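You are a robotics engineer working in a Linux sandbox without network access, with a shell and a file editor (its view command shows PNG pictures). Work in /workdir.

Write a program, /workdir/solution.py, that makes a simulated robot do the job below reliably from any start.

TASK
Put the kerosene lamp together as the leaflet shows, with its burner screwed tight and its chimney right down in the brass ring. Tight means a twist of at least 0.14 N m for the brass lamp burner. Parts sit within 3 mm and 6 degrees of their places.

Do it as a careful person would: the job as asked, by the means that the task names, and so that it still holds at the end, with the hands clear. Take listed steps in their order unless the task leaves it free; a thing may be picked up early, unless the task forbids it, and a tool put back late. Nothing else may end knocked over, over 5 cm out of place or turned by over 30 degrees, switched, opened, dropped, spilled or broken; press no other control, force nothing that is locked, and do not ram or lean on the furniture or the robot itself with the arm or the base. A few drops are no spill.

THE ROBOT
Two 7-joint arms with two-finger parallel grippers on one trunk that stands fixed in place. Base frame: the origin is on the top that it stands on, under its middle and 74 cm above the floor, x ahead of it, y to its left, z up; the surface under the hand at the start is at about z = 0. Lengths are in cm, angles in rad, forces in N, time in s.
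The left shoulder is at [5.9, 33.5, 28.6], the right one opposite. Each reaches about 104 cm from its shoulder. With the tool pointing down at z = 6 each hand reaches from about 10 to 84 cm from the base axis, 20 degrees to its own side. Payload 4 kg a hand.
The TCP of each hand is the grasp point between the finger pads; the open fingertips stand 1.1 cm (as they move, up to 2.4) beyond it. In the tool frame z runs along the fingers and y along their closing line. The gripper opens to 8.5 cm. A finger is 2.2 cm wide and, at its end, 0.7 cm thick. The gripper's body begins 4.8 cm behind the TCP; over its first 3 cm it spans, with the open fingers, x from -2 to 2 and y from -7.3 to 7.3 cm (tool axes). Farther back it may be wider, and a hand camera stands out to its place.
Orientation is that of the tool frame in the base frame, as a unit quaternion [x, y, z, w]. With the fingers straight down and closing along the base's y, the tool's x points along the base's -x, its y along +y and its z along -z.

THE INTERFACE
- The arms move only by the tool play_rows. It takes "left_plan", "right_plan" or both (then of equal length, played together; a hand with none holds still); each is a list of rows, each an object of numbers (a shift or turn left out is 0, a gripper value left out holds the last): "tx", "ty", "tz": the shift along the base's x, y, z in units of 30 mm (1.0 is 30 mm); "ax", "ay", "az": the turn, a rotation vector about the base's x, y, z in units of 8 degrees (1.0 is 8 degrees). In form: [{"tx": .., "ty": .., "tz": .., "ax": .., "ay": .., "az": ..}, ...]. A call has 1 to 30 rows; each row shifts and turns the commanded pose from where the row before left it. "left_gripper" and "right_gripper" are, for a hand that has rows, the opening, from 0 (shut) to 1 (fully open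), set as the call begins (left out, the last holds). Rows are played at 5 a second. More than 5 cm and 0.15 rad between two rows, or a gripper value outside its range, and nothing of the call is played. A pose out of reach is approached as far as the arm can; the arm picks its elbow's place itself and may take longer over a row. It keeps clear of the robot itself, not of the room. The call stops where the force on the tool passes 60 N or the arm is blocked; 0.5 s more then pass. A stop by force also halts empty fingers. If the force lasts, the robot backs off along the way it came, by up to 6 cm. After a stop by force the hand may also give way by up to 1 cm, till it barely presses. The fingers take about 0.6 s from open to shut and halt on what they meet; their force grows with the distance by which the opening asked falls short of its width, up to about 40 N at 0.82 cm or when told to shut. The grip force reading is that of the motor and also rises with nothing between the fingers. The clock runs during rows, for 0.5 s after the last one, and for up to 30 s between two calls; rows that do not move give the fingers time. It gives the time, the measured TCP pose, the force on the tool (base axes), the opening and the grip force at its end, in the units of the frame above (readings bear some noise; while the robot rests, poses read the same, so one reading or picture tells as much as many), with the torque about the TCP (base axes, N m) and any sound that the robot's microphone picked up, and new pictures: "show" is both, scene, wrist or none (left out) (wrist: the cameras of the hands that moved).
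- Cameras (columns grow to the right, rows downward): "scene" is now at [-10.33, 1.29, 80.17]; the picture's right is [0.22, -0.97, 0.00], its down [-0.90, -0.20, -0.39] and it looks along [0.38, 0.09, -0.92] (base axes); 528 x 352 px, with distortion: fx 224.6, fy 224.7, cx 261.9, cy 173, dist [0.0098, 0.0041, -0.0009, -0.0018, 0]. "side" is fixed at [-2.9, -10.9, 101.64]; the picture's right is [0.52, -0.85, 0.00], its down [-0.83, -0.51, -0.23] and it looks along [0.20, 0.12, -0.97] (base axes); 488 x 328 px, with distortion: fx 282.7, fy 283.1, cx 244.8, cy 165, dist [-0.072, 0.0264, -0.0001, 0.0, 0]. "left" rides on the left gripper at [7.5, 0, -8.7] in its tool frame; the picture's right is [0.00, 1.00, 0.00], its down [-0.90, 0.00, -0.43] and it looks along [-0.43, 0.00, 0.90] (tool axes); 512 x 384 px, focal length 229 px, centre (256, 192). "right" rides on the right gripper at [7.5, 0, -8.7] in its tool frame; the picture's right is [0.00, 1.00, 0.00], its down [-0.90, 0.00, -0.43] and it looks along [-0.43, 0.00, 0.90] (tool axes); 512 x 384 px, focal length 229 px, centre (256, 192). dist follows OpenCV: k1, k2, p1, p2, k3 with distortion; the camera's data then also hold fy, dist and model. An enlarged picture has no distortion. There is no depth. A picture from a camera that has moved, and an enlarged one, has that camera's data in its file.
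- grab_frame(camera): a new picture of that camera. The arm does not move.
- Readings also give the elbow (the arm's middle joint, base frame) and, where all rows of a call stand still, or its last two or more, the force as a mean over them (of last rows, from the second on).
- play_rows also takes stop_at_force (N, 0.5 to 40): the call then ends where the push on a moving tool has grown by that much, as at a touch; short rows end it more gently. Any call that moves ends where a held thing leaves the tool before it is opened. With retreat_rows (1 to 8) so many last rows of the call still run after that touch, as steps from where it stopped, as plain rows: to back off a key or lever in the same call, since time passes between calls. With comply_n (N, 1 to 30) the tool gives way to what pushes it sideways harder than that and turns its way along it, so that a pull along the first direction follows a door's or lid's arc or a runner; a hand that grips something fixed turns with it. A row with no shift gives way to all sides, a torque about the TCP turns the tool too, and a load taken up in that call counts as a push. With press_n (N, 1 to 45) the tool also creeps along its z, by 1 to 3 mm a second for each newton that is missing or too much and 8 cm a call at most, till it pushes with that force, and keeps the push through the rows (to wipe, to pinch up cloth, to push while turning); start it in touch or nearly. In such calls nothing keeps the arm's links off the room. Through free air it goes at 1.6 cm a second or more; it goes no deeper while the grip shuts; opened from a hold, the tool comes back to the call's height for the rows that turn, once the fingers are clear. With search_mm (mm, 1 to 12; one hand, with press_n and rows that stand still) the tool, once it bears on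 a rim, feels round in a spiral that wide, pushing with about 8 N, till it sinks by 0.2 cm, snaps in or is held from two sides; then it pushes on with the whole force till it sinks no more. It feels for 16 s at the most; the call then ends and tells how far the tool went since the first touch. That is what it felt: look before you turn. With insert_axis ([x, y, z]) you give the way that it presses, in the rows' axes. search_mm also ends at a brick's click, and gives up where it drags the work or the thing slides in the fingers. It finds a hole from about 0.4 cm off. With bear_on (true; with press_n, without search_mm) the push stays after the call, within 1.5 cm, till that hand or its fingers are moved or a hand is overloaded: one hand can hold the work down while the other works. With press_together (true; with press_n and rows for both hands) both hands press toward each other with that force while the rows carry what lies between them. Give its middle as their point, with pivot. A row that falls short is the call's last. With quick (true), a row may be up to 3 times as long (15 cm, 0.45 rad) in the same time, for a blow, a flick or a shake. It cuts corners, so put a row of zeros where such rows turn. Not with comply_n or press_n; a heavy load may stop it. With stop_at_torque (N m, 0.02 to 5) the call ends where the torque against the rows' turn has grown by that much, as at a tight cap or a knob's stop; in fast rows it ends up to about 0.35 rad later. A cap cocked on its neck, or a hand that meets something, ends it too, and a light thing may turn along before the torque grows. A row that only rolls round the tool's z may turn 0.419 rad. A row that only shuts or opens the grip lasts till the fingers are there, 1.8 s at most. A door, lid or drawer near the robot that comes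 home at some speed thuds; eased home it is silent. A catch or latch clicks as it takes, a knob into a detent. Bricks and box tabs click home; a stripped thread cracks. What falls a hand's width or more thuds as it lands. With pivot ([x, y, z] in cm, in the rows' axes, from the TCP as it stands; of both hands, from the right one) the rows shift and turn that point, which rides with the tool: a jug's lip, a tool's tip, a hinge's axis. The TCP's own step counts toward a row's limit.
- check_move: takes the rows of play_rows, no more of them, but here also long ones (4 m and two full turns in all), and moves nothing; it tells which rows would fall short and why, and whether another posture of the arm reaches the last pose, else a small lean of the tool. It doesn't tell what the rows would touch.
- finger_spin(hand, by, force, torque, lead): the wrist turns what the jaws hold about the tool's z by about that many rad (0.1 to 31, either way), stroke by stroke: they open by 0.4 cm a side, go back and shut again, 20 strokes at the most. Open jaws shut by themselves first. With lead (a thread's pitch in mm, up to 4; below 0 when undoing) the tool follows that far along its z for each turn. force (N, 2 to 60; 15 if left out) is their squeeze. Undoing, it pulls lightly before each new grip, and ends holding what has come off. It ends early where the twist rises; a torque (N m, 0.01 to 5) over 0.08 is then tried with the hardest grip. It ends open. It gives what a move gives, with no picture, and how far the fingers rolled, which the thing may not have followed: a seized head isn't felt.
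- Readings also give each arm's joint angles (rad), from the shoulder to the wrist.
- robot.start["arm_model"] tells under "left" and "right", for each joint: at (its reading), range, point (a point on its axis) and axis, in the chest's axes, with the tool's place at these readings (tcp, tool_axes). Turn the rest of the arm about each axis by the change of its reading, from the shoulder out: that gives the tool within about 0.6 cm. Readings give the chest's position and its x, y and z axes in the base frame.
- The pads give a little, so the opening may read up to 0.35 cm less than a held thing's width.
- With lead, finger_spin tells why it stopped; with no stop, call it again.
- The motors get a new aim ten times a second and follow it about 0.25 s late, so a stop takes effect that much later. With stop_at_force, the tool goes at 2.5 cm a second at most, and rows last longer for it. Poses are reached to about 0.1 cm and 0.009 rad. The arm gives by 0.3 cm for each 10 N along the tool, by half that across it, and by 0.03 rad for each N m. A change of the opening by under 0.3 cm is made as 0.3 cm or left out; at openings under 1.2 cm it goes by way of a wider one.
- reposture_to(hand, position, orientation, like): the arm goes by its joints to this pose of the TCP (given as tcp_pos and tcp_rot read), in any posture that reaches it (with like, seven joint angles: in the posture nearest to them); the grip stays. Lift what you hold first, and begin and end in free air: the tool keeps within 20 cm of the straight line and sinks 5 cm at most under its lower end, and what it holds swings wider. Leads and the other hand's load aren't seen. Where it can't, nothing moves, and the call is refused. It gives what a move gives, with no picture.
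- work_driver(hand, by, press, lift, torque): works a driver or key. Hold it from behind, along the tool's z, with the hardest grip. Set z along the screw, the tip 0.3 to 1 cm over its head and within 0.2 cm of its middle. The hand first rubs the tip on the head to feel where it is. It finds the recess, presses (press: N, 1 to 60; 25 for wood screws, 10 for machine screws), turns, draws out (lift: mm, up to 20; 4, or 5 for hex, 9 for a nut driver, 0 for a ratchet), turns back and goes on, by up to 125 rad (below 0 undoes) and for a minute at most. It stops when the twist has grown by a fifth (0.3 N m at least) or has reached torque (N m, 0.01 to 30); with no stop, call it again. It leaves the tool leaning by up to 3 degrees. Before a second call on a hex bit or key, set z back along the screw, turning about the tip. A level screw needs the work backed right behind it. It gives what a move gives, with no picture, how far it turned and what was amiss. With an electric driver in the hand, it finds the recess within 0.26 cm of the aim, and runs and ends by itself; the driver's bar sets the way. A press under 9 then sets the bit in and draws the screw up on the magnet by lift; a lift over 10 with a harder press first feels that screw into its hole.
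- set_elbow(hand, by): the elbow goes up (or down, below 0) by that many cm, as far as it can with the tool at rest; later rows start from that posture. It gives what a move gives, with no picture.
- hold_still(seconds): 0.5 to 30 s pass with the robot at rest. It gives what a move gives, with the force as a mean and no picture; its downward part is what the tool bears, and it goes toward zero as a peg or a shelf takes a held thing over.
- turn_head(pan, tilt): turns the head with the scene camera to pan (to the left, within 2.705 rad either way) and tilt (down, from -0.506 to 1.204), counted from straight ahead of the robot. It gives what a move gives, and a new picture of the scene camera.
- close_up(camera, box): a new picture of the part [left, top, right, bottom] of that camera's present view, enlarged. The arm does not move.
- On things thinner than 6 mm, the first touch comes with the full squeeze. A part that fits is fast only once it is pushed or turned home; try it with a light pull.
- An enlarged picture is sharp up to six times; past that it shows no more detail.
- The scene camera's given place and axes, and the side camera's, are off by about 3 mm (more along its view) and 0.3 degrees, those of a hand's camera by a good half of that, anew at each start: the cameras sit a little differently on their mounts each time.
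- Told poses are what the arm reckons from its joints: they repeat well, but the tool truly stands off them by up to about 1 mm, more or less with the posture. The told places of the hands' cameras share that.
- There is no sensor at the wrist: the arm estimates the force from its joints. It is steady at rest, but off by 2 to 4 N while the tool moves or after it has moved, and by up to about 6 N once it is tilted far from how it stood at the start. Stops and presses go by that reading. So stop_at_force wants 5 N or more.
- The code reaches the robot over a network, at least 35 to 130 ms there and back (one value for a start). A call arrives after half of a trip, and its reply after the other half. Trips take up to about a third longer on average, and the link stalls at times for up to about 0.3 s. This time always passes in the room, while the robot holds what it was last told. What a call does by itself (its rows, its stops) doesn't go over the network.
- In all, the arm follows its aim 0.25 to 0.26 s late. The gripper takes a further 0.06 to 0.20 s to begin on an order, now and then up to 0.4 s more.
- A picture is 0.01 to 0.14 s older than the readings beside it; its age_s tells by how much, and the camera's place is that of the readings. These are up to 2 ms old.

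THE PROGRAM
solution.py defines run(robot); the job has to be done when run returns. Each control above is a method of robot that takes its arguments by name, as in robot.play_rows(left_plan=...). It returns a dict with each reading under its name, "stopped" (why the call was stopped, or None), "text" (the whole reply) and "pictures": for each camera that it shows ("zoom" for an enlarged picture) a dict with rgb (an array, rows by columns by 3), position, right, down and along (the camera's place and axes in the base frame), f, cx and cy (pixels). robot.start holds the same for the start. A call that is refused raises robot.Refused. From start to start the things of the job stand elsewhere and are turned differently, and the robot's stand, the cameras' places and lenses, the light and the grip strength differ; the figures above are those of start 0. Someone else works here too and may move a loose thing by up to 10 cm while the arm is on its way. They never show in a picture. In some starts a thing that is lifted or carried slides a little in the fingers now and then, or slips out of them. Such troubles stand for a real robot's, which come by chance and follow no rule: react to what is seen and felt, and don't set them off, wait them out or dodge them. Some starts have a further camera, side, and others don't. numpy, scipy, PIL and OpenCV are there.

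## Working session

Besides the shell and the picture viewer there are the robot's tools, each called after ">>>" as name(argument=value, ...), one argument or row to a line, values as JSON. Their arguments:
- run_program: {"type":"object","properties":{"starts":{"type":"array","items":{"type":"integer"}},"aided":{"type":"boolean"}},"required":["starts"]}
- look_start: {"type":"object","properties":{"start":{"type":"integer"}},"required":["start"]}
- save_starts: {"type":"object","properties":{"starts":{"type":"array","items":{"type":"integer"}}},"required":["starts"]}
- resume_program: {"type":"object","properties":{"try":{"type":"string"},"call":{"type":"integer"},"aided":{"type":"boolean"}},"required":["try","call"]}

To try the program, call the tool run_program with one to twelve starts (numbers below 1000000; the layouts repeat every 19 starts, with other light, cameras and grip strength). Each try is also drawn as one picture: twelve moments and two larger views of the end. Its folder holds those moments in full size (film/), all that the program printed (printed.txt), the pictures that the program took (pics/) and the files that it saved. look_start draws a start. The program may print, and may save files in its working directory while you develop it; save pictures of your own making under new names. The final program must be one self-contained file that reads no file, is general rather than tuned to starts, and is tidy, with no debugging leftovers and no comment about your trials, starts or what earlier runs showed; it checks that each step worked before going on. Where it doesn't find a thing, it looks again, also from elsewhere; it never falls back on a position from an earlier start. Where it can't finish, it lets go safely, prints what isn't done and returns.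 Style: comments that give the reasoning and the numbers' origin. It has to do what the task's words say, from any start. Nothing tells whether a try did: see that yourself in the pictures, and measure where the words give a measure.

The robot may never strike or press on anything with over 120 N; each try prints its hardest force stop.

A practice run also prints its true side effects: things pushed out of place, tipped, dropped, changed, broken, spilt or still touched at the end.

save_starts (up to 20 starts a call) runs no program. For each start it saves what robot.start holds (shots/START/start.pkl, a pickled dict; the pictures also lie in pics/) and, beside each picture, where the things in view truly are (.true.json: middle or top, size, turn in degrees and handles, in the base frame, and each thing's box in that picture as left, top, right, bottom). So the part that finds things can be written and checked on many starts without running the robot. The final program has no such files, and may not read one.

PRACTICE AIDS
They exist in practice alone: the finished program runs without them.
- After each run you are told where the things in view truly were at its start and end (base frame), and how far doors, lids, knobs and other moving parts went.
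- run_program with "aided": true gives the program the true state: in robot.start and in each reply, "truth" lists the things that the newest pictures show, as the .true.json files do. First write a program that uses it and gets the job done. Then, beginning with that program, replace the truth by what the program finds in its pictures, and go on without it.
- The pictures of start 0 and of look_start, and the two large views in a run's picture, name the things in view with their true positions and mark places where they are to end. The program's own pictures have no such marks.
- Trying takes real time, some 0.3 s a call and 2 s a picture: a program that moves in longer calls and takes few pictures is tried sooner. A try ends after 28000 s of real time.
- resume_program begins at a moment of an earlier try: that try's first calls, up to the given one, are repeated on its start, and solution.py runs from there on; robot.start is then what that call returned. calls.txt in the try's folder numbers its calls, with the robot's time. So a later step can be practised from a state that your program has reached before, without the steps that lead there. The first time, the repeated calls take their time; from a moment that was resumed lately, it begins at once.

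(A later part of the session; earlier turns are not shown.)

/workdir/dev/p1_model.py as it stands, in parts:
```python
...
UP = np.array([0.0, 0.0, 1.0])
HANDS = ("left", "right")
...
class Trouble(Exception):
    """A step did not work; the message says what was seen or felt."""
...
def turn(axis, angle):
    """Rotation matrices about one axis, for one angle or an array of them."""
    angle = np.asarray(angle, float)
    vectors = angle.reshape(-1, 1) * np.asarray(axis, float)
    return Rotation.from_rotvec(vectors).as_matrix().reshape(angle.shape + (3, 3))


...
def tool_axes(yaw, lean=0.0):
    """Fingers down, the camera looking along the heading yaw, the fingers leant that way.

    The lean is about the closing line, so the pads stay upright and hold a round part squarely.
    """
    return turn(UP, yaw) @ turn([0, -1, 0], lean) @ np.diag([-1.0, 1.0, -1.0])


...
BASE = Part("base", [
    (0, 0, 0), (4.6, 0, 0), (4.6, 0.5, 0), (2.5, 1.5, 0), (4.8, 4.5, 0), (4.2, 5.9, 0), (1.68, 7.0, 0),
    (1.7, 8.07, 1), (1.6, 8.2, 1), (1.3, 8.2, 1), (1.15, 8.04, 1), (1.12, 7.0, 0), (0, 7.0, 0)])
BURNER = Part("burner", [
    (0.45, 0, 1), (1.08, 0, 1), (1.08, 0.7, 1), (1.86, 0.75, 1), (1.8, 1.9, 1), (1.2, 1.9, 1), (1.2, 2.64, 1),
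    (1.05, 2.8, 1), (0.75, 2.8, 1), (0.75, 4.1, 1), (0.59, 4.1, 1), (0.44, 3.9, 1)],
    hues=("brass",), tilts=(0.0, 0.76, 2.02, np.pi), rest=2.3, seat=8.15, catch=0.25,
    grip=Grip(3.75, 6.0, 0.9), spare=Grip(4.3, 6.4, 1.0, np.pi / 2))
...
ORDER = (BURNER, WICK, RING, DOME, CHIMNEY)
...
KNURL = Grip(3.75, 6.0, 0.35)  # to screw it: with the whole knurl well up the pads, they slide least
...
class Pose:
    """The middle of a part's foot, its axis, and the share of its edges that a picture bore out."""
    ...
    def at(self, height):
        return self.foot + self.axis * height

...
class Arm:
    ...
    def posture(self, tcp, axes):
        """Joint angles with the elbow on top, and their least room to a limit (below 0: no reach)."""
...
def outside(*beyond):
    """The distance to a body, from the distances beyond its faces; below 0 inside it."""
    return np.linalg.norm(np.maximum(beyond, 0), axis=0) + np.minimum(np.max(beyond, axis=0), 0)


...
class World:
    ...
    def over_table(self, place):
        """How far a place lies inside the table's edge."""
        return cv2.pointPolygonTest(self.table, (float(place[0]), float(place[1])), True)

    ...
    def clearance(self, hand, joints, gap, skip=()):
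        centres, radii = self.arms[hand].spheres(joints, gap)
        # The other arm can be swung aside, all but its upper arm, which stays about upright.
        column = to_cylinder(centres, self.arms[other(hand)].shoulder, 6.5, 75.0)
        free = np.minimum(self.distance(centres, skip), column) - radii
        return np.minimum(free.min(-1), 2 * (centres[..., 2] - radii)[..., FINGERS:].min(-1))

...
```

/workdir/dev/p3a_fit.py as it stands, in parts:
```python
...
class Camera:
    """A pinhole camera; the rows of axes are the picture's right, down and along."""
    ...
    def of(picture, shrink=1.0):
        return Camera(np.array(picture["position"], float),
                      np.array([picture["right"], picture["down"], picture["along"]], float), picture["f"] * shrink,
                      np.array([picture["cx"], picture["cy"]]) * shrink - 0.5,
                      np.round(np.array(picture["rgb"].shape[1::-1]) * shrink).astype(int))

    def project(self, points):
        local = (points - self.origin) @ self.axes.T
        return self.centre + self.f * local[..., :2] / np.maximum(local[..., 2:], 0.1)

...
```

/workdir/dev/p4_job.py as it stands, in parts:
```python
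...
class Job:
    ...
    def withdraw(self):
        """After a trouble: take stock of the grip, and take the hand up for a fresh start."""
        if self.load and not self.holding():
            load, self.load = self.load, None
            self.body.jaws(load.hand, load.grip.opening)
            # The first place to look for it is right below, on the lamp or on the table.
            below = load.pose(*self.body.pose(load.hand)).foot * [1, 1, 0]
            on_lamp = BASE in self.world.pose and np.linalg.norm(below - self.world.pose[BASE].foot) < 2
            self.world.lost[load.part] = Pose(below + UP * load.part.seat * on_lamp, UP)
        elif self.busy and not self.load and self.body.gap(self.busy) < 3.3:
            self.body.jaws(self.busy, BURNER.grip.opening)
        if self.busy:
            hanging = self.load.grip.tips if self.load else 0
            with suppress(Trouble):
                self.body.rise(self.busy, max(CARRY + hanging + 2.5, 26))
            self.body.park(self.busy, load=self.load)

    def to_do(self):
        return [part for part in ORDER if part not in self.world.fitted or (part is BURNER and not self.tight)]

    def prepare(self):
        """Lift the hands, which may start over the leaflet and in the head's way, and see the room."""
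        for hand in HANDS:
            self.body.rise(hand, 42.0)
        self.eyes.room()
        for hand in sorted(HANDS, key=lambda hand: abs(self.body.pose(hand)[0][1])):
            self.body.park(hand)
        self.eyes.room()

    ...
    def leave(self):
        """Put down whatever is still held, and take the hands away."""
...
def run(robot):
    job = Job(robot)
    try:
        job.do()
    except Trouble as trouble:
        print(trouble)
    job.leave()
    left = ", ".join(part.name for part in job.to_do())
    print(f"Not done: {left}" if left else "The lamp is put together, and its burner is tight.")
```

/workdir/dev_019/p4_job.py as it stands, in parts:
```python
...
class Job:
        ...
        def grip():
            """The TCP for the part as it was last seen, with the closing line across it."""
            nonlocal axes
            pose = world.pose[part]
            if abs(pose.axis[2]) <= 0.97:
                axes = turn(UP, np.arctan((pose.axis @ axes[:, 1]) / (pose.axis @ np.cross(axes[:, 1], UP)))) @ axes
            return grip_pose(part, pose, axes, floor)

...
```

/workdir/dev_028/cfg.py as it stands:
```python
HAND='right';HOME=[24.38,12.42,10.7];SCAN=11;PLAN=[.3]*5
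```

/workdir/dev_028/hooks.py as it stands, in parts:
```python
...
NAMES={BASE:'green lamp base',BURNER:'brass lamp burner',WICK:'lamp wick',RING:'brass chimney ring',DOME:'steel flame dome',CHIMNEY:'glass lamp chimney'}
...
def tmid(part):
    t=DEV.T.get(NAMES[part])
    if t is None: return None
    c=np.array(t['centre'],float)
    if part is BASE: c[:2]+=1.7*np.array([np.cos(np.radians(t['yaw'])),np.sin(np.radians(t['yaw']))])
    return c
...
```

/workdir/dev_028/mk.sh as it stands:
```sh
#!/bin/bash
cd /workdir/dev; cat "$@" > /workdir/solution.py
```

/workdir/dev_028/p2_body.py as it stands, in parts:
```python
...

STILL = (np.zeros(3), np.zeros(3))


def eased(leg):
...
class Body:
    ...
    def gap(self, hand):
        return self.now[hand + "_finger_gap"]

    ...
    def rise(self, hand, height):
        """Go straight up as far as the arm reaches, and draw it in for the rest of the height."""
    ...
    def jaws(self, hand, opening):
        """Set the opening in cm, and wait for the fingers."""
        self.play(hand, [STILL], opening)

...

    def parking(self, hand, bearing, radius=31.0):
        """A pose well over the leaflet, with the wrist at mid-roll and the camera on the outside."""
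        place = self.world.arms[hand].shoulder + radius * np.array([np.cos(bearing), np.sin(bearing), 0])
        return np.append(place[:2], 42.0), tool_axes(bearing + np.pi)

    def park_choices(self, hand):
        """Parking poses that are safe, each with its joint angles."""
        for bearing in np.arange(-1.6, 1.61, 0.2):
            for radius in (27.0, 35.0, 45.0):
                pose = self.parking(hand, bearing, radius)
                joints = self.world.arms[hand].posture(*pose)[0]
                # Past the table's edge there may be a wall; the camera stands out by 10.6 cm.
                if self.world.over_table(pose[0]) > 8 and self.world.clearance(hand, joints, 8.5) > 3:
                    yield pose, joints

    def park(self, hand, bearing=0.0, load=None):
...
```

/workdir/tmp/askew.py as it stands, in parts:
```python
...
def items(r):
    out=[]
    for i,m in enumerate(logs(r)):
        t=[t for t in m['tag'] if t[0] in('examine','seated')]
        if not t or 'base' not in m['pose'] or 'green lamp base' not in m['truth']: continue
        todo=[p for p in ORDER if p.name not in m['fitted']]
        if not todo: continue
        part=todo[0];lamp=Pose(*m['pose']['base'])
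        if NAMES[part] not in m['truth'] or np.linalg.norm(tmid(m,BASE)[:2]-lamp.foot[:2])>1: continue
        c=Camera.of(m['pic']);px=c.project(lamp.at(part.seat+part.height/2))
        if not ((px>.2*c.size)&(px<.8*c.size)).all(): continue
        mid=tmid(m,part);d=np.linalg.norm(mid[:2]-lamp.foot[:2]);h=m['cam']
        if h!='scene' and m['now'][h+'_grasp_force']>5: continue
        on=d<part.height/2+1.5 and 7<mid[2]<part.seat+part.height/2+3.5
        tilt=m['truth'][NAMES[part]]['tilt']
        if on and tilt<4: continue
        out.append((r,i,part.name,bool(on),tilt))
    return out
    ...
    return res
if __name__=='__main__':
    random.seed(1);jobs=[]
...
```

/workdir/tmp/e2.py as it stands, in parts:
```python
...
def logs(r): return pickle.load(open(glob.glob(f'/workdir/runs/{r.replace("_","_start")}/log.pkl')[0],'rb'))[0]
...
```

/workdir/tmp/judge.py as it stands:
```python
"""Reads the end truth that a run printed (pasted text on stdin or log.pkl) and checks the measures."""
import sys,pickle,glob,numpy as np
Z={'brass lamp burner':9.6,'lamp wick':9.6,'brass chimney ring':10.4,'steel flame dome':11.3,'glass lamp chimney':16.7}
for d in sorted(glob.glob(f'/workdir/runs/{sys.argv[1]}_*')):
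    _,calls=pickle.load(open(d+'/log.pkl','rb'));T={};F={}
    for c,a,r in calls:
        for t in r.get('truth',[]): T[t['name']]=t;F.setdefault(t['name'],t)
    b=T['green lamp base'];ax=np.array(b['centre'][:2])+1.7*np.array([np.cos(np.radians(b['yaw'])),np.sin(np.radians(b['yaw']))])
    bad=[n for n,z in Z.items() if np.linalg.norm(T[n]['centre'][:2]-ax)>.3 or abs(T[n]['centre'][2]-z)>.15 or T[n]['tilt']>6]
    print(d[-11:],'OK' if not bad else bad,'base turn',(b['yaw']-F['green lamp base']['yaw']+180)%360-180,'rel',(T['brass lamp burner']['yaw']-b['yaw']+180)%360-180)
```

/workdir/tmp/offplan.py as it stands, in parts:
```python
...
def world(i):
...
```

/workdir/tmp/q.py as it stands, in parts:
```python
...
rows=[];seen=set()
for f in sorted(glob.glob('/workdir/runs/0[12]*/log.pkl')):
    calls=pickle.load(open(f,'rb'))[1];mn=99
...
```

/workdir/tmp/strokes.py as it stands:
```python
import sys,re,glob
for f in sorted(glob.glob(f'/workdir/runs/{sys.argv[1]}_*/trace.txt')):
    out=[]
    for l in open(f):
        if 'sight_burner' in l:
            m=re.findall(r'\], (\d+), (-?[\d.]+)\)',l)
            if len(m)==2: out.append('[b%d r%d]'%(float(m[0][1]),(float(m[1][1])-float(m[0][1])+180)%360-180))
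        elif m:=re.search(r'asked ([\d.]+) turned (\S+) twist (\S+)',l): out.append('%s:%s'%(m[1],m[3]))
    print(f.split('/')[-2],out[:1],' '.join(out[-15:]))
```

View /workdir/tmp/a.png

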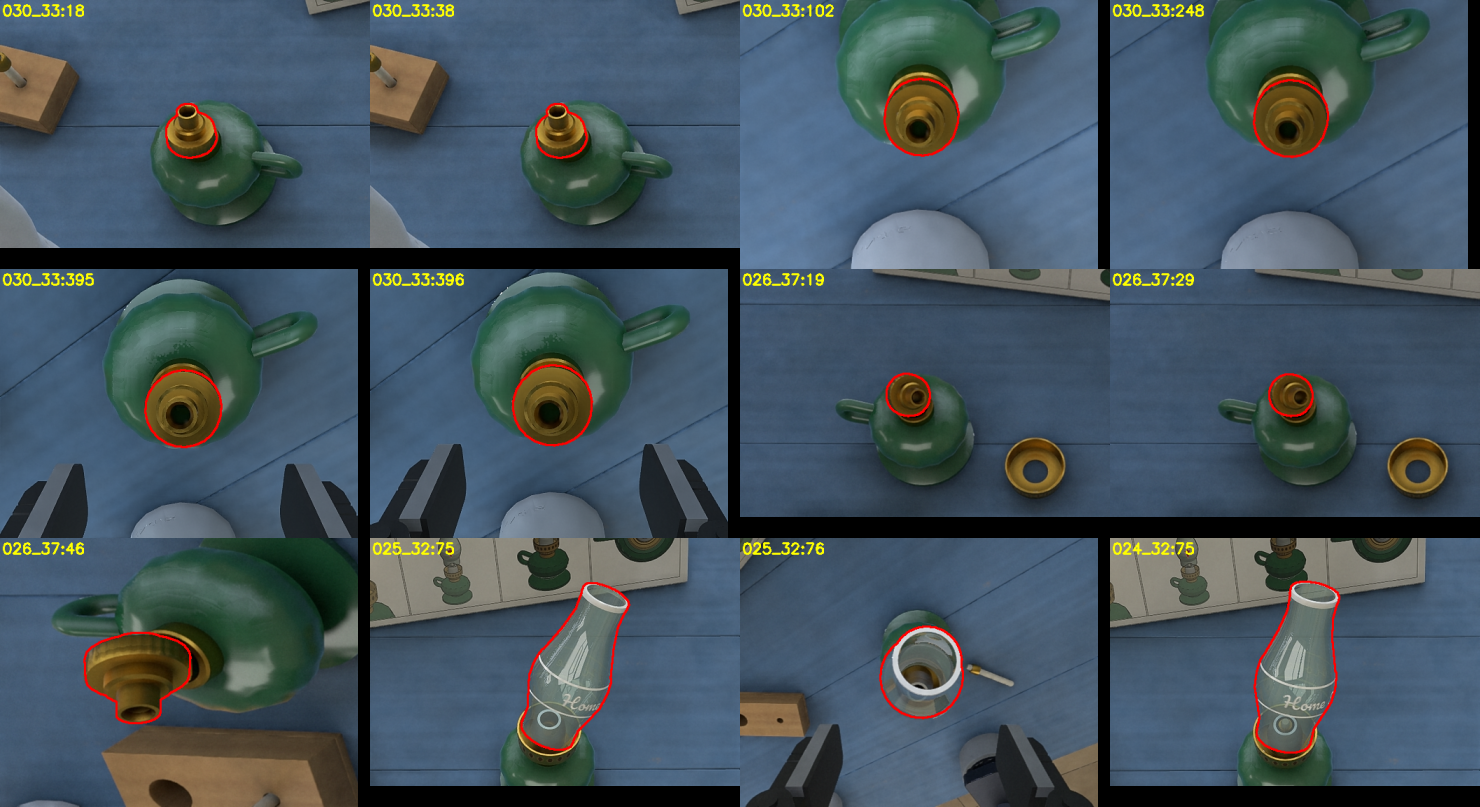

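```bash
cd /workdir/tmp; cat > askew2.py <<'E'
from askew import *
def items(r):
    out=[]
    for i,m in enumerate(logs(r)):
        if 'base' not in m['pose'] or 'green lamp base' not in m['truth']: continue
        lamp=Pose(*m['pose']['base']);h=m['cam']
        if np.linalg.norm(tmid(m,BASE)[:2]-lamp.foot[:2])>1: continue
        def d(p): return np.linalg.norm(tmid(m,p)[:2]-lamp.foot[:2]) if NAMES[p] in m['truth'] else 99
        n=0
        while n<5 and d(ORDER[n])<.6 and abs(tmid(m,ORDER[n])[2]-ORDER[n].seat-ORDER[n].height/2)<.8: n+=1
        if n<2 or n==5: continue
        part=ORDER[n]
        if h!='scene' and m['now'][h+'_grasp_force']>5 and 0: continue
        if d(part)<2.5 and tmid(m,part)[2]<part.seat+part.height/2+3.5: continue
        c=Camera.of(m['pic']);px=c.project(lamp.at(part.seat))
        if not ((px>.1*c.size)&(px<.9*c.size)).all(): continue
        out.append((r,i,part.name,False,0))
    return out
if __name__=='__main__':
    random.seed(1);jobs=[]
    for d in sorted(glob.glob('/workdir/runs/0[12]*/log.pkl')):
        r=d.split('/')[-2].replace('_start','_')
        if not '015'<=r[:3]<='026': continue
        try: its=items(r)
        except Exception as e: continue
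        jobs.append((r,random.sample(its,min(8,len(its)))))
    with mp.Pool(2) as P: res=sum(P.map(work,jobs,1),[])
    for p in ORDER[2:]:
        for cam in (['scene'],HANDS):
            l=sorted([x for x in res if x[2]==p.name and x[5] in cam],key=lambda x:-x[6])
            print(p.name,cam[0],len(l),['%s:%d %.2f t%.0f z%.1f'%(x[0],x[1],x[6],x[7],x[9]) for x in l[:8]])
E
time python3 askew2.py
```

```text
ring scene 6 ['026_19:117 0.37 t23 z-0.1', '024_23:70 0.34 t39 z0.1', '024_23:71 0.34 t42 z1.0', '024_27:73 0.33 t37 z1.2', '025_23:55 0.33 t42 z1.0', '025_23:56 0.31 t42 z1.0']
ring left 183 ['016_36:43 0.61 t47 z-0.2', '022_31:40 0.34 t49 z0.8', '015_20:276 0.34 t16 z0.2', '026_31:65 0.33 t19 z0.2', '016_35:42 0.32 t25 z-0.3', '022_31:44 0.32 t20 z0.0', '015_20:198 0.31 t21 z0.3', '022_20:47 0.31 t24 z0.4']
dome scene 11 ['024_24:91 0.52 t34 z1.3', '025_26:78 0.49 t34 z0.8', '024_24:180 0.49 t34 z0.6', '022_22:57 0.47 t24 z1.1', '025_26:58 0.45 t34 z1.2', '022_22:75 0.44 t18 z1.1', '022_22:58 0.43 t24 z1.1', '026_26:82 0.43 t36 z0.5']
dome left 119 ['026_35:59 0.45 t19 z-0.2', '016_35:43 0.43 t19 z-0.3', '025_24:67 0.41 t42 z1.0', '024_24:215 0.40 t20 z1.4', '025_24:64 0.40 t40 z0.8', '022_19:43 0.40 t24 z0.7', '022_21:45 0.39 t21 z-0.1', '024_24:78 0.39 t20 z-0.1']
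chimney scene 12 ['024_32:92 0.86 t32 z1.0', '024_32:75 0.83 t32 z1.0', '024_28:405 0.39 t19 z0.6', '024_28:867 0.39 t19 z0.6', '015_25:110 0.37 t17 z0.7', '024_26:131 0.37 t29 z0.6', '015_25:109 0.36 t17 z0.5', '024_28:797 0.35 t20 z1.1']
chimney left 117 ['024_32:99 0.86 t32 z1.0', '024_32:100 0.85 t32 z1.0', '024_32:82 0.72 t32 z1.4', '024_28:189 0.38 t18 z-0.4', '026_30:123 0.34 t51 z2.7', '024_34:76 0.34 t10 z-0.9', '016_34:55 0.34 t10 z-1.0', '026_30:127 0.33 t9 z-1.0']
real	2m33.750s
user	4m54.309s
sys	0m4.056s
```

```bash
cd /workdir; echo "
SEED=5" > dev/cfg.py; dev/mk.sh p1_model.py p2_body.py p3a_fit.py p3b_eyes.py p4_job.py hooks.py cfg.py upsets.py; python3 -m py_compile solution.py
```

```text
(no output)
```

>>> run_program(
  starts=[37,57,58,59,60,61,62,63],
  aided=true,
)

```text
start 37: the program ran to its end; ended at 483 s after 305 calls; force stops 0; side effects: none; picture: runs/031_start37/film.png
truly, at the start (base frame, cm): green lamp base middle [25.5, 14.0, 4.1], turned -99.0 degrees; lamp wick middle [12.7, 15.5, 4.4], turned -93.0 degrees; brass chimney ring middle [21.9, 1.2, 1.0], turned -2.0 degrees; steel flame dome middle [30.8, -10.2, 1.6], turned -153.0 degrees; glass lamp chimney middle [30.4, -27.3, 7.0], turned 155.0 degrees; brass lamp burner middle [13.0, 21.5, 4.4], turned -93.0 degrees; leaflet middle [51.4, -3.4, 13.3], turned -98.0 degrees
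truly, at the end (base frame, cm): green lamp base middle [25.7, 13.7, 4.1], turned -115.0 degrees; lamp wick middle [25.0, 12.1, 9.6], turned -100.0 degrees; brass chimney ring middle [25.0, 12.1, 10.4], turned -3.0 degrees; steel flame dome middle [24.9, 12.2, 11.3], turned -145.0 degrees; glass lamp chimney middle [25.0, 12.1, 16.7], turned 140.0 degrees; brass lamp burner middle [25.0, 12.1, 9.6], turned -88.0 degrees
upsets [('base', 'chimney'), ('holder', 'wick'), ('sloppy', 'wick'), ('sloppy', 'burner')]
burner: the burner doesn't sit on its seat
wick: the wick isn't where it was
chimney: the base isn't where it was
The lamp is put together, and its burner is tight.
twists [0.05, 0.12, 0.22, 0.29] t 483.1 cpu 28

start 57: the program ran to its end; ended at 442 s after 276 calls; force stops 0; side effects: none; picture: runs/031_start57/film.png
truly, at the start (base frame, cm): green lamp base middle [21.5, 14.2, 4.1], turned -50.0 degrees; lamp wick middle [21.9, 30.0, 4.4], turned -98.0 degrees; brass chimney ring middle [18.8, -3.0, 1.0], turned -40.0 degrees; steel flame dome middle [0.7, 24.2, 1.6], turned -175.0 degrees; glass lamp chimney middle [16.2, -22.7, 7.0], turned 48.0 degrees; brass lamp burner middle [22.7, 36.0, 4.4], turned -98.0 degrees; leaflet middle [48.2, 8.0, 13.3], turned -86.0 degrees; wooden parts holder middle [22.3, 33.0, 1.5], turned -98.0 degrees
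truly, at the end (base frame, cm): green lamp base middle [21.9, 14.5, 4.1], turned -65.0 degrees; lamp wick middle [22.6, 13.0, 9.6], turned -136.0 degrees; brass chimney ring middle [22.6, 12.9, 10.4], turned -40.0 degrees; steel flame dome middle [22.7, 13.0, 11.3], turned -144.0 degrees; glass lamp chimney middle [22.7, 12.9, 16.7], turned 32.0 degrees; brass lamp burner middle [22.6, 13.0, 9.6], turned -113.0 degrees; leaflet middle [48.2, 8.0, 13.3], turned -86.0 degrees; wooden parts holder middle [22.3, 33.0, 1.5], turned -98.0 degrees
upsets [('base', 'chimney'), ('holder', 'wick'), ('sloppy', 'dome'), ('sloppy', 'wick')]
wick: the wick isn't where it was
ring: the ring isn't where it was
chimney: the base isn't where it was
The lamp is put together, and its burner is tight.
twists [0.09, 0.13, 0.21, 0.28] t 442.4 cpu 17

start 58: the program ran to its end; ended at 410 s after 252 calls; force stops 0; side effects: none; picture: runs/031_start58/film.png
truly, at the start (base frame, cm): green lamp base middle [21.0, 1.5, 4.1], turned 149.0 degrees; lamp wick middle [18.0, 21.5, 4.4], turned -96.0 degrees; brass chimney ring middle [30.5, -23.7, 1.0], turned 39.0 degrees; steel flame dome middle [25.0, -10.0, 1.6], turned 116.0 degrees; glass lamp chimney middle [23.3, -43.9, 7.0], turned 11.0 degrees; brass lamp burner middle [18.6, 27.5, 4.4], turned -96.0 degrees; leaflet middle [44.6, 6.5, 13.3], turned -94.0 degrees
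truly, at the end (base frame, cm): green lamp base middle [20.9, 1.4, 4.1], turned 143.0 degrees; lamp wick middle [19.5, 2.4, 9.6], turned -94.0 degrees; brass chimney ring middle [19.5, 2.4, 10.4], turned 39.0 degrees; steel flame dome middle [19.5, 2.5, 11.3], turned 119.0 degrees; glass lamp chimney middle [19.6, 2.4, 16.7], turned 11.0 degrees; brass lamp burner middle [19.5, 2.4, 9.6], turned -42.0 degrees; wooden parts holder middle [18.3, 24.4, 1.5], turned -96.0 degrees; leaflet middle [44.6, 6.5, 13.3], turned -94.0 degrees
upsets [('base', 'burner'), ('holder', 'burner'), ('sloppy', 'burner'), ('sloppy', 'dome')]
burner: the burner isn't where it was
burner: the base isn't where it was
burner: the burner doesn't sit on its seat
The lamp is put together, and its burner is tight.
twists [0.02, 0.11, 0.18, 0.32] t 409.9 cpu 16

start 59: the program ran to its end; ended at 412 s after 254 calls; force stops 0; side effects: none; picture: runs/031_start59/film.png
truly, at the start (base frame, cm): green lamp base middle [17.3, 14.7, 4.1], turned 147.0 degrees; lamp wick middle [29.3, 35.0, 4.4], turned -70.0 degrees; brass chimney ring middle [19.2, 0.5, 1.0], turned 30.0 degrees; steel flame dome middle [36.2, 51.3, 1.6], turned -122.0 degrees; glass lamp chimney middle [25.8, -23.3, 7.0], turned -174.0 degrees; brass lamp burner middle [27.3, 40.6, 4.4], turned -70.0 degrees; leaflet middle [45.2, 14.4, 13.3], turned -91.0 degrees; wooden parts holder middle [28.3, 37.8, 1.5], turned -70.0 degrees
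truly, at the end (base frame, cm): green lamp base middle [17.0, 15.4, 4.1], turned 139.0 degrees; lamp wick middle [15.7, 16.5, 9.6], turned -121.0 degrees; brass chimney ring middle [15.7, 16.6, 10.4], turned 40.0 degrees; steel flame dome middle [15.7, 16.6, 11.3], turned 163.0 degrees; glass lamp chimney middle [15.8, 16.5, 16.7], turned -101.0 degrees; brass lamp burner middle [15.7, 16.5, 9.6], turned 161.0 degrees; leaflet middle [45.2, 14.4, 13.3], turned -91.0 degrees; wooden parts holder middle [28.3, 37.8, 1.5], turned -70.0 degrees
upsets [('base', 'chimney'), ('holder', 'burner'), ('sloppy', 'burner'), ('sloppy', 'ring')]
burner: the burner isn't where it was
ring: the ring doesn't sit on its seat
chimney: the base isn't where it was
The lamp is put together, and its burner is tight.
twists [0.16, 0.22, 0.39] t 412.3 cpu 17

start 60: the program ran to its end; ended at 391 s after 237 calls; force stops 0; side effects: none; picture: runs/031_start60/film.png
truly, at the start (base frame, cm): green lamp base middle [20.8, -1.9, 4.1], turned 7.0 degrees; lamp wick middle [17.3, 22.3, 4.4], turned -90.0 degrees; brass chimney ring middle [41.1, -14.2, 1.0], turned 57.0 degrees; steel flame dome middle [8.5, -2.8, 1.6], turned 65.0 degrees; glass lamp chimney middle [17.9, -18.4, 7.0], turned 70.0 degrees; brass lamp burner middle [17.2, 28.3, 4.4], turned -90.0 degrees; leaflet middle [41.3, 14.7, 13.3], turned -95.0 degrees
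truly, at the end (base frame, cm): green lamp base middle [21.0, -1.7, 4.1], turned -3.0 degrees; lamp wick middle [22.7, -1.7, 9.6], turned -79.0 degrees; brass chimney ring middle [22.7, -1.8, 10.4], turned 71.0 degrees; steel flame dome middle [22.7, -1.8, 11.3], turned 62.0 degrees; glass lamp chimney middle [22.8, -1.8, 16.7], turned 70.0 degrees; brass lamp burner middle [22.7, -1.8, 9.6], turned -114.0 degrees; leaflet middle [41.3, 14.7, 13.3], turned -95.0 degrees
upsets [('base', 'wick'), ('holder', 'burner'), ('sloppy', 'burner'), ('sloppy', 'wick')]
burner: the burner isn't where it was
wick: the base isn't where it was
The lamp is put together, and its burner is tight.
twists [0.03, 0.04, 0.26, 0.25] t 390.4 cpu 13

start 61: the program ran to its end; ended at 413 s after 245 calls; force stops 0; side effects: none; picture: runs/031_start61/film.png
truly, at the start (base frame, cm): green lamp base middle [22.1, 9.7, 4.1], turned 38.0 degrees; lamp wick middle [21.5, 28.6, 4.4], turned -119.0 degrees; brass chimney ring middle [19.7, -11.8, 1.0], turned 111.0 degrees; steel flame dome middle [38.1, 28.4, 1.6], turned 124.0 degrees; glass lamp chimney middle [28.9, -25.5, 7.0], turned -49.0 degrees; brass lamp burner middle [24.4, 33.8, 4.4], turned -119.0 degrees; leaflet middle [53.7, 16.4, 13.3], turned -88.0 degrees; wooden parts holder middle [23.0, 31.2, 1.5], turned -119.0 degrees
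truly, at the end (base frame, cm): green lamp base middle [22.0, 9.7, 4.1], turned 37.0 degrees; lamp wick middle [23.4, 10.8, 9.6], turned -135.0 degrees; brass chimney ring middle [23.3, 10.7, 10.4], turned 142.0 degrees; steel flame dome middle [23.4, 10.7, 11.3], turned 127.0 degrees; glass lamp chimney middle [23.3, 10.7, 16.7], turned -38.0 degrees; brass lamp burner middle [23.3, 10.8, 9.6], turned -105.0 degrees; wooden parts holder middle [22.9, 31.3, 1.5], turned -118.0 degrees; leaflet middle [53.7, 16.4, 13.3], turned -88.0 degrees
upsets [('base', 'wick'), ('holder', 'wick'), ('sloppy', 'burner'), ('sloppy', 'ring')]
wick: the wick isn't where it was
wick: the base isn't where it was
ring: the ring doesn't sit on its seat
The lamp is put together, and its burner is tight.
twists [0.08, 0.21, 0.22] t 413.0 cpu 15

start 62: the program ran to its end; ended at 479 s after 296 calls; force stops 0; side effects: none; picture: runs/031_start62/film.png
truly, at the start (base frame, cm): green lamp base middle [22.3, -10.5, 4.1], turned -68.0 degrees; lamp wick middle [22.2, 24.3, 4.4], turned -109.0 degrees; brass chimney ring middle [25.9, -28.5, 1.0], turned 25.0 degrees; steel flame dome middle [34.9, 2.9, 1.6], turned 154.0 degrees; glass lamp chimney middle [37.4, -30.5, 7.0], turned 106.0 degrees; brass lamp burner middle [24.2, 29.9, 4.4], turned -109.0 degrees; leaflet middle [50.8, -1.7, 13.3], turned -94.0 degrees
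truly, at the end (base frame, cm): green lamp base middle [23.1, -10.4, 4.1], turned -87.0 degrees; lamp wick middle [23.3, -12.1, 9.6], turned 165.0 degrees; brass chimney ring middle [23.1, -12.1, 10.4], turned 41.0 degrees; steel flame dome middle [23.3, -12.1, 11.3], turned 155.0 degrees; glass lamp chimney middle [23.1, -12.1, 16.7], turned 106.0 degrees; brass lamp burner middle [23.2, -12.1, 9.6], turned -121.0 degrees; wooden parts holder middle [23.2, 27.1, 1.5], turned -109.0 degrees
upsets [('base', 'wick'), ('holder', 'wick'), ('sloppy', 'chimney'), ('sloppy', 'burner')]
wick: the wick isn't where it was
wick: the base isn't where it was
dome: the dome isn't where it was
chimney: the right hand stopped on its way: stopped in row 5 (right hand): the held thing left the tool; the commanded pose is now the measured one
chimney: the chimney doesn't sit on its seat
The lamp is put together, and its burner is tight.
twists [0.02, 0.05, 0.15, 0.22, 0.22] t 479.4 cpu 20

start 63: the program ran to its end; ended at 405 s after 255 calls; force stops 0; side effects: none; picture: runs/031_start63/film.png
truly, at the start (base frame, cm): green lamp base middle [13.4, 12.4, 4.1], turned -111.0 degrees; lamp wick middle [26.5, 31.9, 4.4], turned -101.0 degrees; brass chimney ring middle [26.5, -10.4, 1.0], turned -73.0 degrees; steel flame dome middle [26.3, 21.9, 1.6], turned -173.0 degrees; glass lamp chimney middle [22.3, -28.1, 7.0], turned -144.0 degrees; brass lamp burner middle [27.7, 37.7, 4.4], turned -101.0 degrees; leaflet middle [47.3, 12.1, 13.3], turned -91.0 degrees; wooden parts holder middle [27.1, 34.8, 1.5], turned -101.0 degrees
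truly, at the end (base frame, cm): green lamp base middle [13.6, 12.8, 4.1], turned -114.0 degrees; lamp wick middle [12.8, 11.2, 9.6], turned -76.0 degrees; brass chimney ring middle [12.9, 11.2, 10.4], turned -123.0 degrees; steel flame dome middle [12.9, 11.2, 11.3], turned -168.0 degrees; glass lamp chimney middle [12.9, 11.2, 16.7], turned -143.0 degrees; brass lamp burner middle [12.9, 11.2, 9.6], turned 149.0 degrees; leaflet middle [47.3, 12.1, 13.3], turned -91.0 degrees; wooden parts holder middle [27.1, 34.8, 1.5], turned -101.0 degrees
upsets [('base', 'ring'), ('holder', 'burner'), ('sloppy', 'wick'), ('sloppy', 'chimney')]
burner: the burner isn't where it was
ring: the base isn't where it was
dome: the dome isn't where it was
The lamp is put together, and its burner is tight.
twists [0.08, 0.15, 0.3] t 404.7 cpu 16
```

```bash
cd /workdir; python3 tmp/judge.py 031; python3 tmp/strokes.py 031 | cut -c1-30,90-
```

```text
031_start37 OK base turn -16.0 rel 27.0
031_start57 OK base turn -15.0 rel -48.0
031_start58 OK base turn -6.0 rel 175.0
031_start59 OK base turn -8.0 rel 22.0
031_start60 OK base turn -10.0 rel -111.0
031_start61 OK base turn -1.0 rel -142.0
031_start62 OK base turn -19.0 rel -34.0
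031_start63 OK base turn -3.0 rel -97.0
031_start37 ['[b-102 r26]'] [b.51:0.04 [b-102 r71] 0.30:0.05 [b-102 r53] 0.30:0.12 [b-102 r45] 0.30:0.22 [b-102 r29] 0.30:0.29 [b-115 r27]
031_start57 ['[b-50 r-47]'] [b0.03 [b-50 r-5] 0.30:0.09 [b-50 r-23] 0.30:0.13 [b-50 r-32] 0.30:0.21 [b-50 r-48] 0.30:0.28 [b-65 r-48]
031_start58 ['[b149 r175]'] [b01 [b149 r-133] 0.30:0.02 [b149 r-151] 0.30:0.11 [b149 r-167] 0.30:0.18 [b149 r-176] 0.30:0.32 [b143 r175]
031_start59 ['[b147 r23]'] [b103 [b147 r-161] 2.51:0.04 [b147 r54] 0.30:0.16 [b147 r37] 0.30:0.22 [b146 r30] 0.30:0.39 [b139 r22]
031_start60 ['[b7 r-97]'] [b7 -51] 0.30:0.03 [b7 r-68] 0.30:0.04 [b7 r-85] 0.30:0.26 [b7 r-105] 0.30:0.25 [b-2 r-111]
031_start61 ['[b37 r-141]'] [b02 [b37 r47] 2.50:0.02 [b37 r-98] 0.30:0.08 [b37 r-115] 0.30:0.21 [b37 r-132] 0.30:0.22 [b37 r-142]
031_start62 ['[b-68 r-35]'] [b.02 [b-70 r2] 0.30:0.05 [b-70 r-4] 0.30:0.15 [b-70 r-21] 0.30:0.22 [b-72 r-35] 0.30:0.22 [b-87 r-34]
031_start63 ['[b-111 r-97]'] [10:0.02 [b-111 r88] 2.51:0.01 [b-111 r-58] 0.30:0.08 [b-111 r-76] 0.30:0.15 [b-111 r-85] 0.30:0.30 [b-114 r-97]
```

View /workdir/runs/031_start62/film.png

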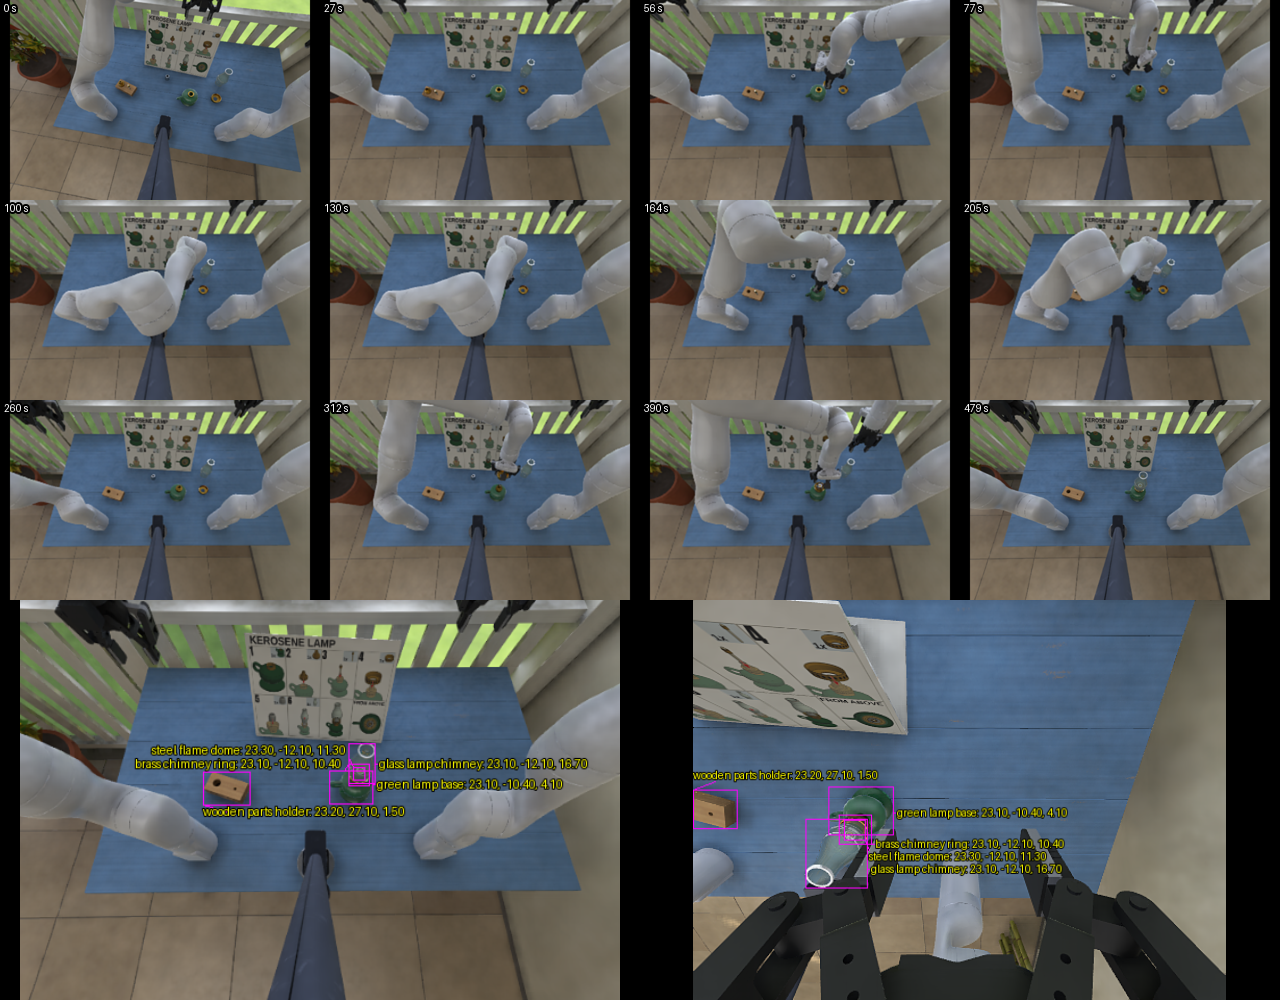

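```bash
cd /workdir && cp -r dev dev_031 && python3 - <<'E'
def edit(p,*pairs):
    s=open(p).read()
    for a,b in pairs:
        assert s.count(a)==1,a
        s=s.replace(a,b)
    open(p,'w').write(s)
edit('dev/p2_body.py',
('''        """Parking poses that are safe, each with its joint angles."""
        for bearing in np.arange(-1.6, 1.61, 0.2):
            for radius in (27.0, 35.0, 45.0):
                pose = self.parking(hand, bearing, radius)
                joints = self.world.arms[hand].posture(*pose)[0]
                # Past the table's edge there may be a wall; the camera stands out by 10.6 cm.
                if self.world.over_table(pose[0]) > 8 and self.world.clearance(hand, joints, 8.5) > 3:
                    yield pose, joints
''','''        """Poses well over the leaflet, at mid-roll and with the camera outside, each with its joint angles."""
        arm, choices = self.world.arms[hand], []
        for bearing, radius in product(np.arange(-1.6, 1.61, 0.2), (27.0, 35.0, 45.0)):
            place = arm.shoulder + radius * turn(UP, bearing)[:, 0]
            pose = np.append(place[:2], PARKED), tool_axes(bearing + np.pi)
            joints = arm.posture(*pose)[0]
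            # Past the table's edge there may be a wall; the camera stands out by 10.6 cm.
            if self.world.over_table(place) > 8 and self.world.clearance(hand, joints, 8.5) > 3:
                choices.append((pose, joints))
        if not choices:
            raise Trouble(f"the {hand} hand has nowhere to wait")
        return choices
'''),
('''    def parking(self, hand, bearing, radius=31.0):
        """A pose well over the leaflet, with the wrist at mid-roll and the camera on the outside."""
        place = self.world.arms[hand].shoulder + radius * np.array([np.cos(bearing), np.sin(bearing), 0])
        return np.append(place[:2], 42.0), tool_axes(bearing + np.pi)

''',''),
('''STILL = (np.zeros(3), np.zeros(3))
''','''STILL = (np.zeros(3), np.zeros(3))
PARKED = 42.0                # height of a waiting hand: over the leaflet even with a load, and out of the head's way
'''))
edit('dev/p4_job.py',
('''self.body.rise(hand, 42.0)''','''self.body.rise(hand, PARKED)'''),
('''        print(trouble)
    job.leave()
    left = ", ".join(part.name for part in job.to_do())
    print(f"Not done: {left}" if left else "The lamp is put together, and its burner is tight.")
''','''        print(trouble)
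    finally:
        job.leave()
        left = ", ".join(part.name for part in job.to_do())
        print(f"Not done: {left}" if left else "The lamp is put together, and its burner is tight.")
'''))
E
grep -n "parking" dev/p[1-4]*.py dev/hooks.py; dev/mk.sh p1_model.py p2_body.py p3a_fit.py p3b_eyes.py p4_job.py; python3 - <<'E'
import ast,re,collections
s=open('/workdir/solution.py').read();t=ast.parse(s)
print(len(s.splitlines()),'lines;',[i+1 for i,l in enumerate(s.splitlines()) if len(l)>120 or l!=l.rstrip()])
words=collections.Counter(re.findall(r'[A-Za-z_]\w*',re.sub(r'#.*','',s)))
defs=set()
for n in ast.walk(t):
    if isinstance(n,(ast.FunctionDef,ast.ClassDef)): defs.add(n.name)
    if isinstance(n,ast.Name) and isinstance(n.ctx,ast.Store): defs.add(n.id)
    if isinstance(n,ast.Attribute) and isinstance(n.ctx,ast.Store): defs.add(n.attr)
    if isinstance(n,ast.alias): defs.add(n.asname or n.name)
print('once',[d for d in defs if words[d]<2])
for f in ast.walk(t):
    if isinstance(f,ast.FunctionDef):
        st={n.id for n in ast.walk(f) if isinstance(n,ast.Name) and isinstance(n.ctx,ast.Store)}|{a.arg for a in f.args.args}
        ld={n.id for n in ast.walk(f) if isinstance(n,ast.Name) and isinstance(n.ctx,ast.Load)}
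        if st-ld-{'_','self'}: print(f.name,st-ld-{'_','self'})
print(re.findall(r'.*\b(?:trial|truth|aided|debug|earlier run|start \d|open\(|pickle).*',s))
E
sed -n '/^def clockwise/,/^class Job/p;/    def stroke(/,/    def withdraw/p' solution.py
```

```text
1672 lines; []
once ['__post_init__']
[]
def clockwise(yaw, axes):
    """How far a tool has turned clockwise from the heading yaw; a little short of it counts as below 0."""
    return (yaw - heading(axes) + 0.5) % (2 * np.pi) - 0.5


def is_tight(twists):
    """Whether the mean of two or more of the last six twists passes the mark by twice its error.

    The highest count: a stroke that ends as the pads ride off a corner of the knurl holds nothing.
    """
    best = sorted(twists[-6:], reverse=True)
    return any(np.mean(best[:n]) >= TWIST + 2 * TWIST_ERROR / np.sqrt(n) for n in range(2, len(best) + 1))


class Job:
    def stroke(self, hand, angle, pace, press):
        """Grip the knurl, press, turn clockwise and let go; returns the angle and the twist held."""
        body, count = self.body, int(np.ceil(angle / pace))
        before = heading(body.pose(hand)[1])
        body.jaws(hand, 0)
        if abs(body.gap(hand) - KNURL.width) > 0.4:
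            raise Trouble("the jaws don't find the burner's knurl")
        body.play(hand, [STILL] * 2 + [(np.zeros(3), -UP * angle / count)] * count, press_n=press)
        # The torque reading drifts by as much as is asked for, so take its fall on letting go.
        held = body.now[hand + "_torque"][2]
        body.jaws(hand, KNURL.opening)
        twist = held - body.now[hand + "_torque"][2]
        # A press leaves the tool's aim up to 1 cm too deep. Lift, or the fingers would sweep the handle.
        body.play(hand, [(UP * 0.8, np.zeros(3))] * 2)
        return clockwise(before, body.pose(hand)[1]), twist

    def sight_burner(self, hand):
        """The burner's foot, seen between the open fingers."""
        world = self.world
        guess = Pose(world.pose[BASE].at(world.fitted[BURNER]), UP)
        seen = fit(self.eyes.zoom(hand, guess.at(2.4), 3.8), self.eyes.shape(BURNER), guess, 1.2, 0.3, 0.01)
        if seen.score < SURE:
            raise Trouble("the burner isn't between the fingers")
        foot = seen.at(2.4) - UP * 2.4
        world.pose[BASE].foot = foot * [1, 1, 0]
        return foot

    def screw(self):
        """Screw the burner down. The hand presses as it turns, or the lamp would turn along."""
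        body, world = self.body, self.world
        hand, yaw, reach = self.planner.strokes()
        self.busy, axes = hand, tool_axes(yaw - reach)

        def knurl():
            return grip_pose(KNURL, Pose(world.pose[BASE].at(world.fitted[BURNER]), UP), axes, BURNER.floor)

        body.travel(hand, hover(knurl(), axes, CARRY), axes, opening=KNURL.opening)
        if self.eyes.on_lamp(hand, Shape(BASE))[0].score > 0.7:  # the neck is bare
            world.lost[BURNER] = Pose(world.pose[BASE].at(world.fitted.pop(BURNER)), UP)
            raise Trouble("the burner has come off the lamp")
        self.eyes.confirm(hand, BASE)
        body.move(hand, knurl() + UP * 4.1, axes=axes)
        if body.feel(hand, knurl() - body.pose(hand)[0], 0.5):
            raise Trouble("the fingers met something beside the burner")
        # The hand has to turn about the lamp's own axis. Two looks from opposite sides show how
        # far the camera is off, since that error turns with the tool.
        first, first_axes = self.sight_burner(hand), body.pose(hand)[1]
        body.roll(hand, reach)
        start, axes = self.sight_burner(hand), body.pose(hand)[1]
        self.eyes.error[hand][:2] += np.linalg.solve((axes - first_axes)[:2, :2], (start - first)[:2])
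        turned = begun = (BURNER.seat - world.fitted[BURNER]) / THREAD
        twists, press = [], PRESS
        for count in range(40):
            free = FREE_THREAD - turned
            # Long strokes while the thread runs freely; then short ones, which can't spin the lamp far.
            angle, pace = (min(free, reach), 0.2) if free > 0.5 else (0.02 * press, 0.06)
            # Go back only when the range is used up, so that the pads don't meet the same corner each time.
            used = clockwise(yaw, body.pose(hand)[1])
            if used + angle > reach:
                body.roll(hand, used)
            # A thread that is slow to take shows in the height, which is seen to 0.1 cm or 3 rad.
            turned = min(turned, begun + (start - self.sight_burner(hand))[2] / THREAD + 3.2)
            world.fitted[BURNER] = max(BURNER.seat - turned * THREAD, BURNER_HOME)
            if count >= 6 and turned < 5:
                world.pose[BURNER] = Pose(world.pose[BASE].at(world.fitted.pop(BURNER)), UP)
                raise Trouble("the thread doesn't take")
            body.move(hand, knurl(), axes=tool_axes(heading(body.pose(hand)[1])))
            angle, twist = self.stroke(hand, angle, pace, press)
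            turned += angle
            twists += [twist] if free <= 0.5 else []
            if is_tight(twists):
                world.fitted[BURNER], self.tight = BURNER_HOME, True
                self.sight_burner(hand)
                return body.rise(hand, CARRY + 2.4)
            if len(twists) > 4 and np.median(twists[-4:]) > 0.1:  # the lamp slips on the table too soon
                press = min(press + 3, 24)
        raise Trouble("the burner turns and turns without getting tight")

    def withdraw(self):
```

```bash
cd /workdir && python3 - <<'E'
def edit(p,*pairs):
    s=open(p).read()
    for a,b in pairs:
        assert s.count(a)==1,a
        s=s.replace(a,b)
    open(p,'w').write(s)
edit('dev/p4_job.py',
('''            raise Trouble("the jaws don't find the burner's knurl")
''','''            body.jaws(hand, KNURL.opening)
            raise Trouble("the jaws don't find the burner's knurl")
'''),
('''        elif self.busy and not self.load and self.body.gap(self.busy) < 3.3:
            self.body.jaws(self.busy, BURNER.grip.opening)
''',''),
('''    The highest count: a stroke that ends as the pads ride off a corner of the knurl holds nothing.
''','''    Low ones are left out, as a stroke that ends with the pads riding off a corner of the knurl holds nothing.
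'''))
E
dev/mk.sh p1_model.py p2_body.py p3a_fit.py p3b_eyes.py p4_job.py; python3 -m py_compile solution.py; awk 'length>120' solution.py; rm -rf __pycache__; mkdir -p dev_032; cp dev/p[1-4]*.py dev_032/; cp solution.py dev_032/solution_032.py; md5sum solution.py; tail -14 solution.py
```

```text
cf379435724ef195d1c274ca2721ecd9  solution.py
            with suppress(Trouble):
                self.body.park(self.busy)


def run(robot):
    job = Job(robot)
    try:
        job.do()
    except Trouble as trouble:
        print(trouble)
    finally:
        job.leave()
        left = ", ".join(part.name for part in job.to_do())
        print(f"Not done: {left}" if left else "The lamp is put together, and its burner is tight.")
```

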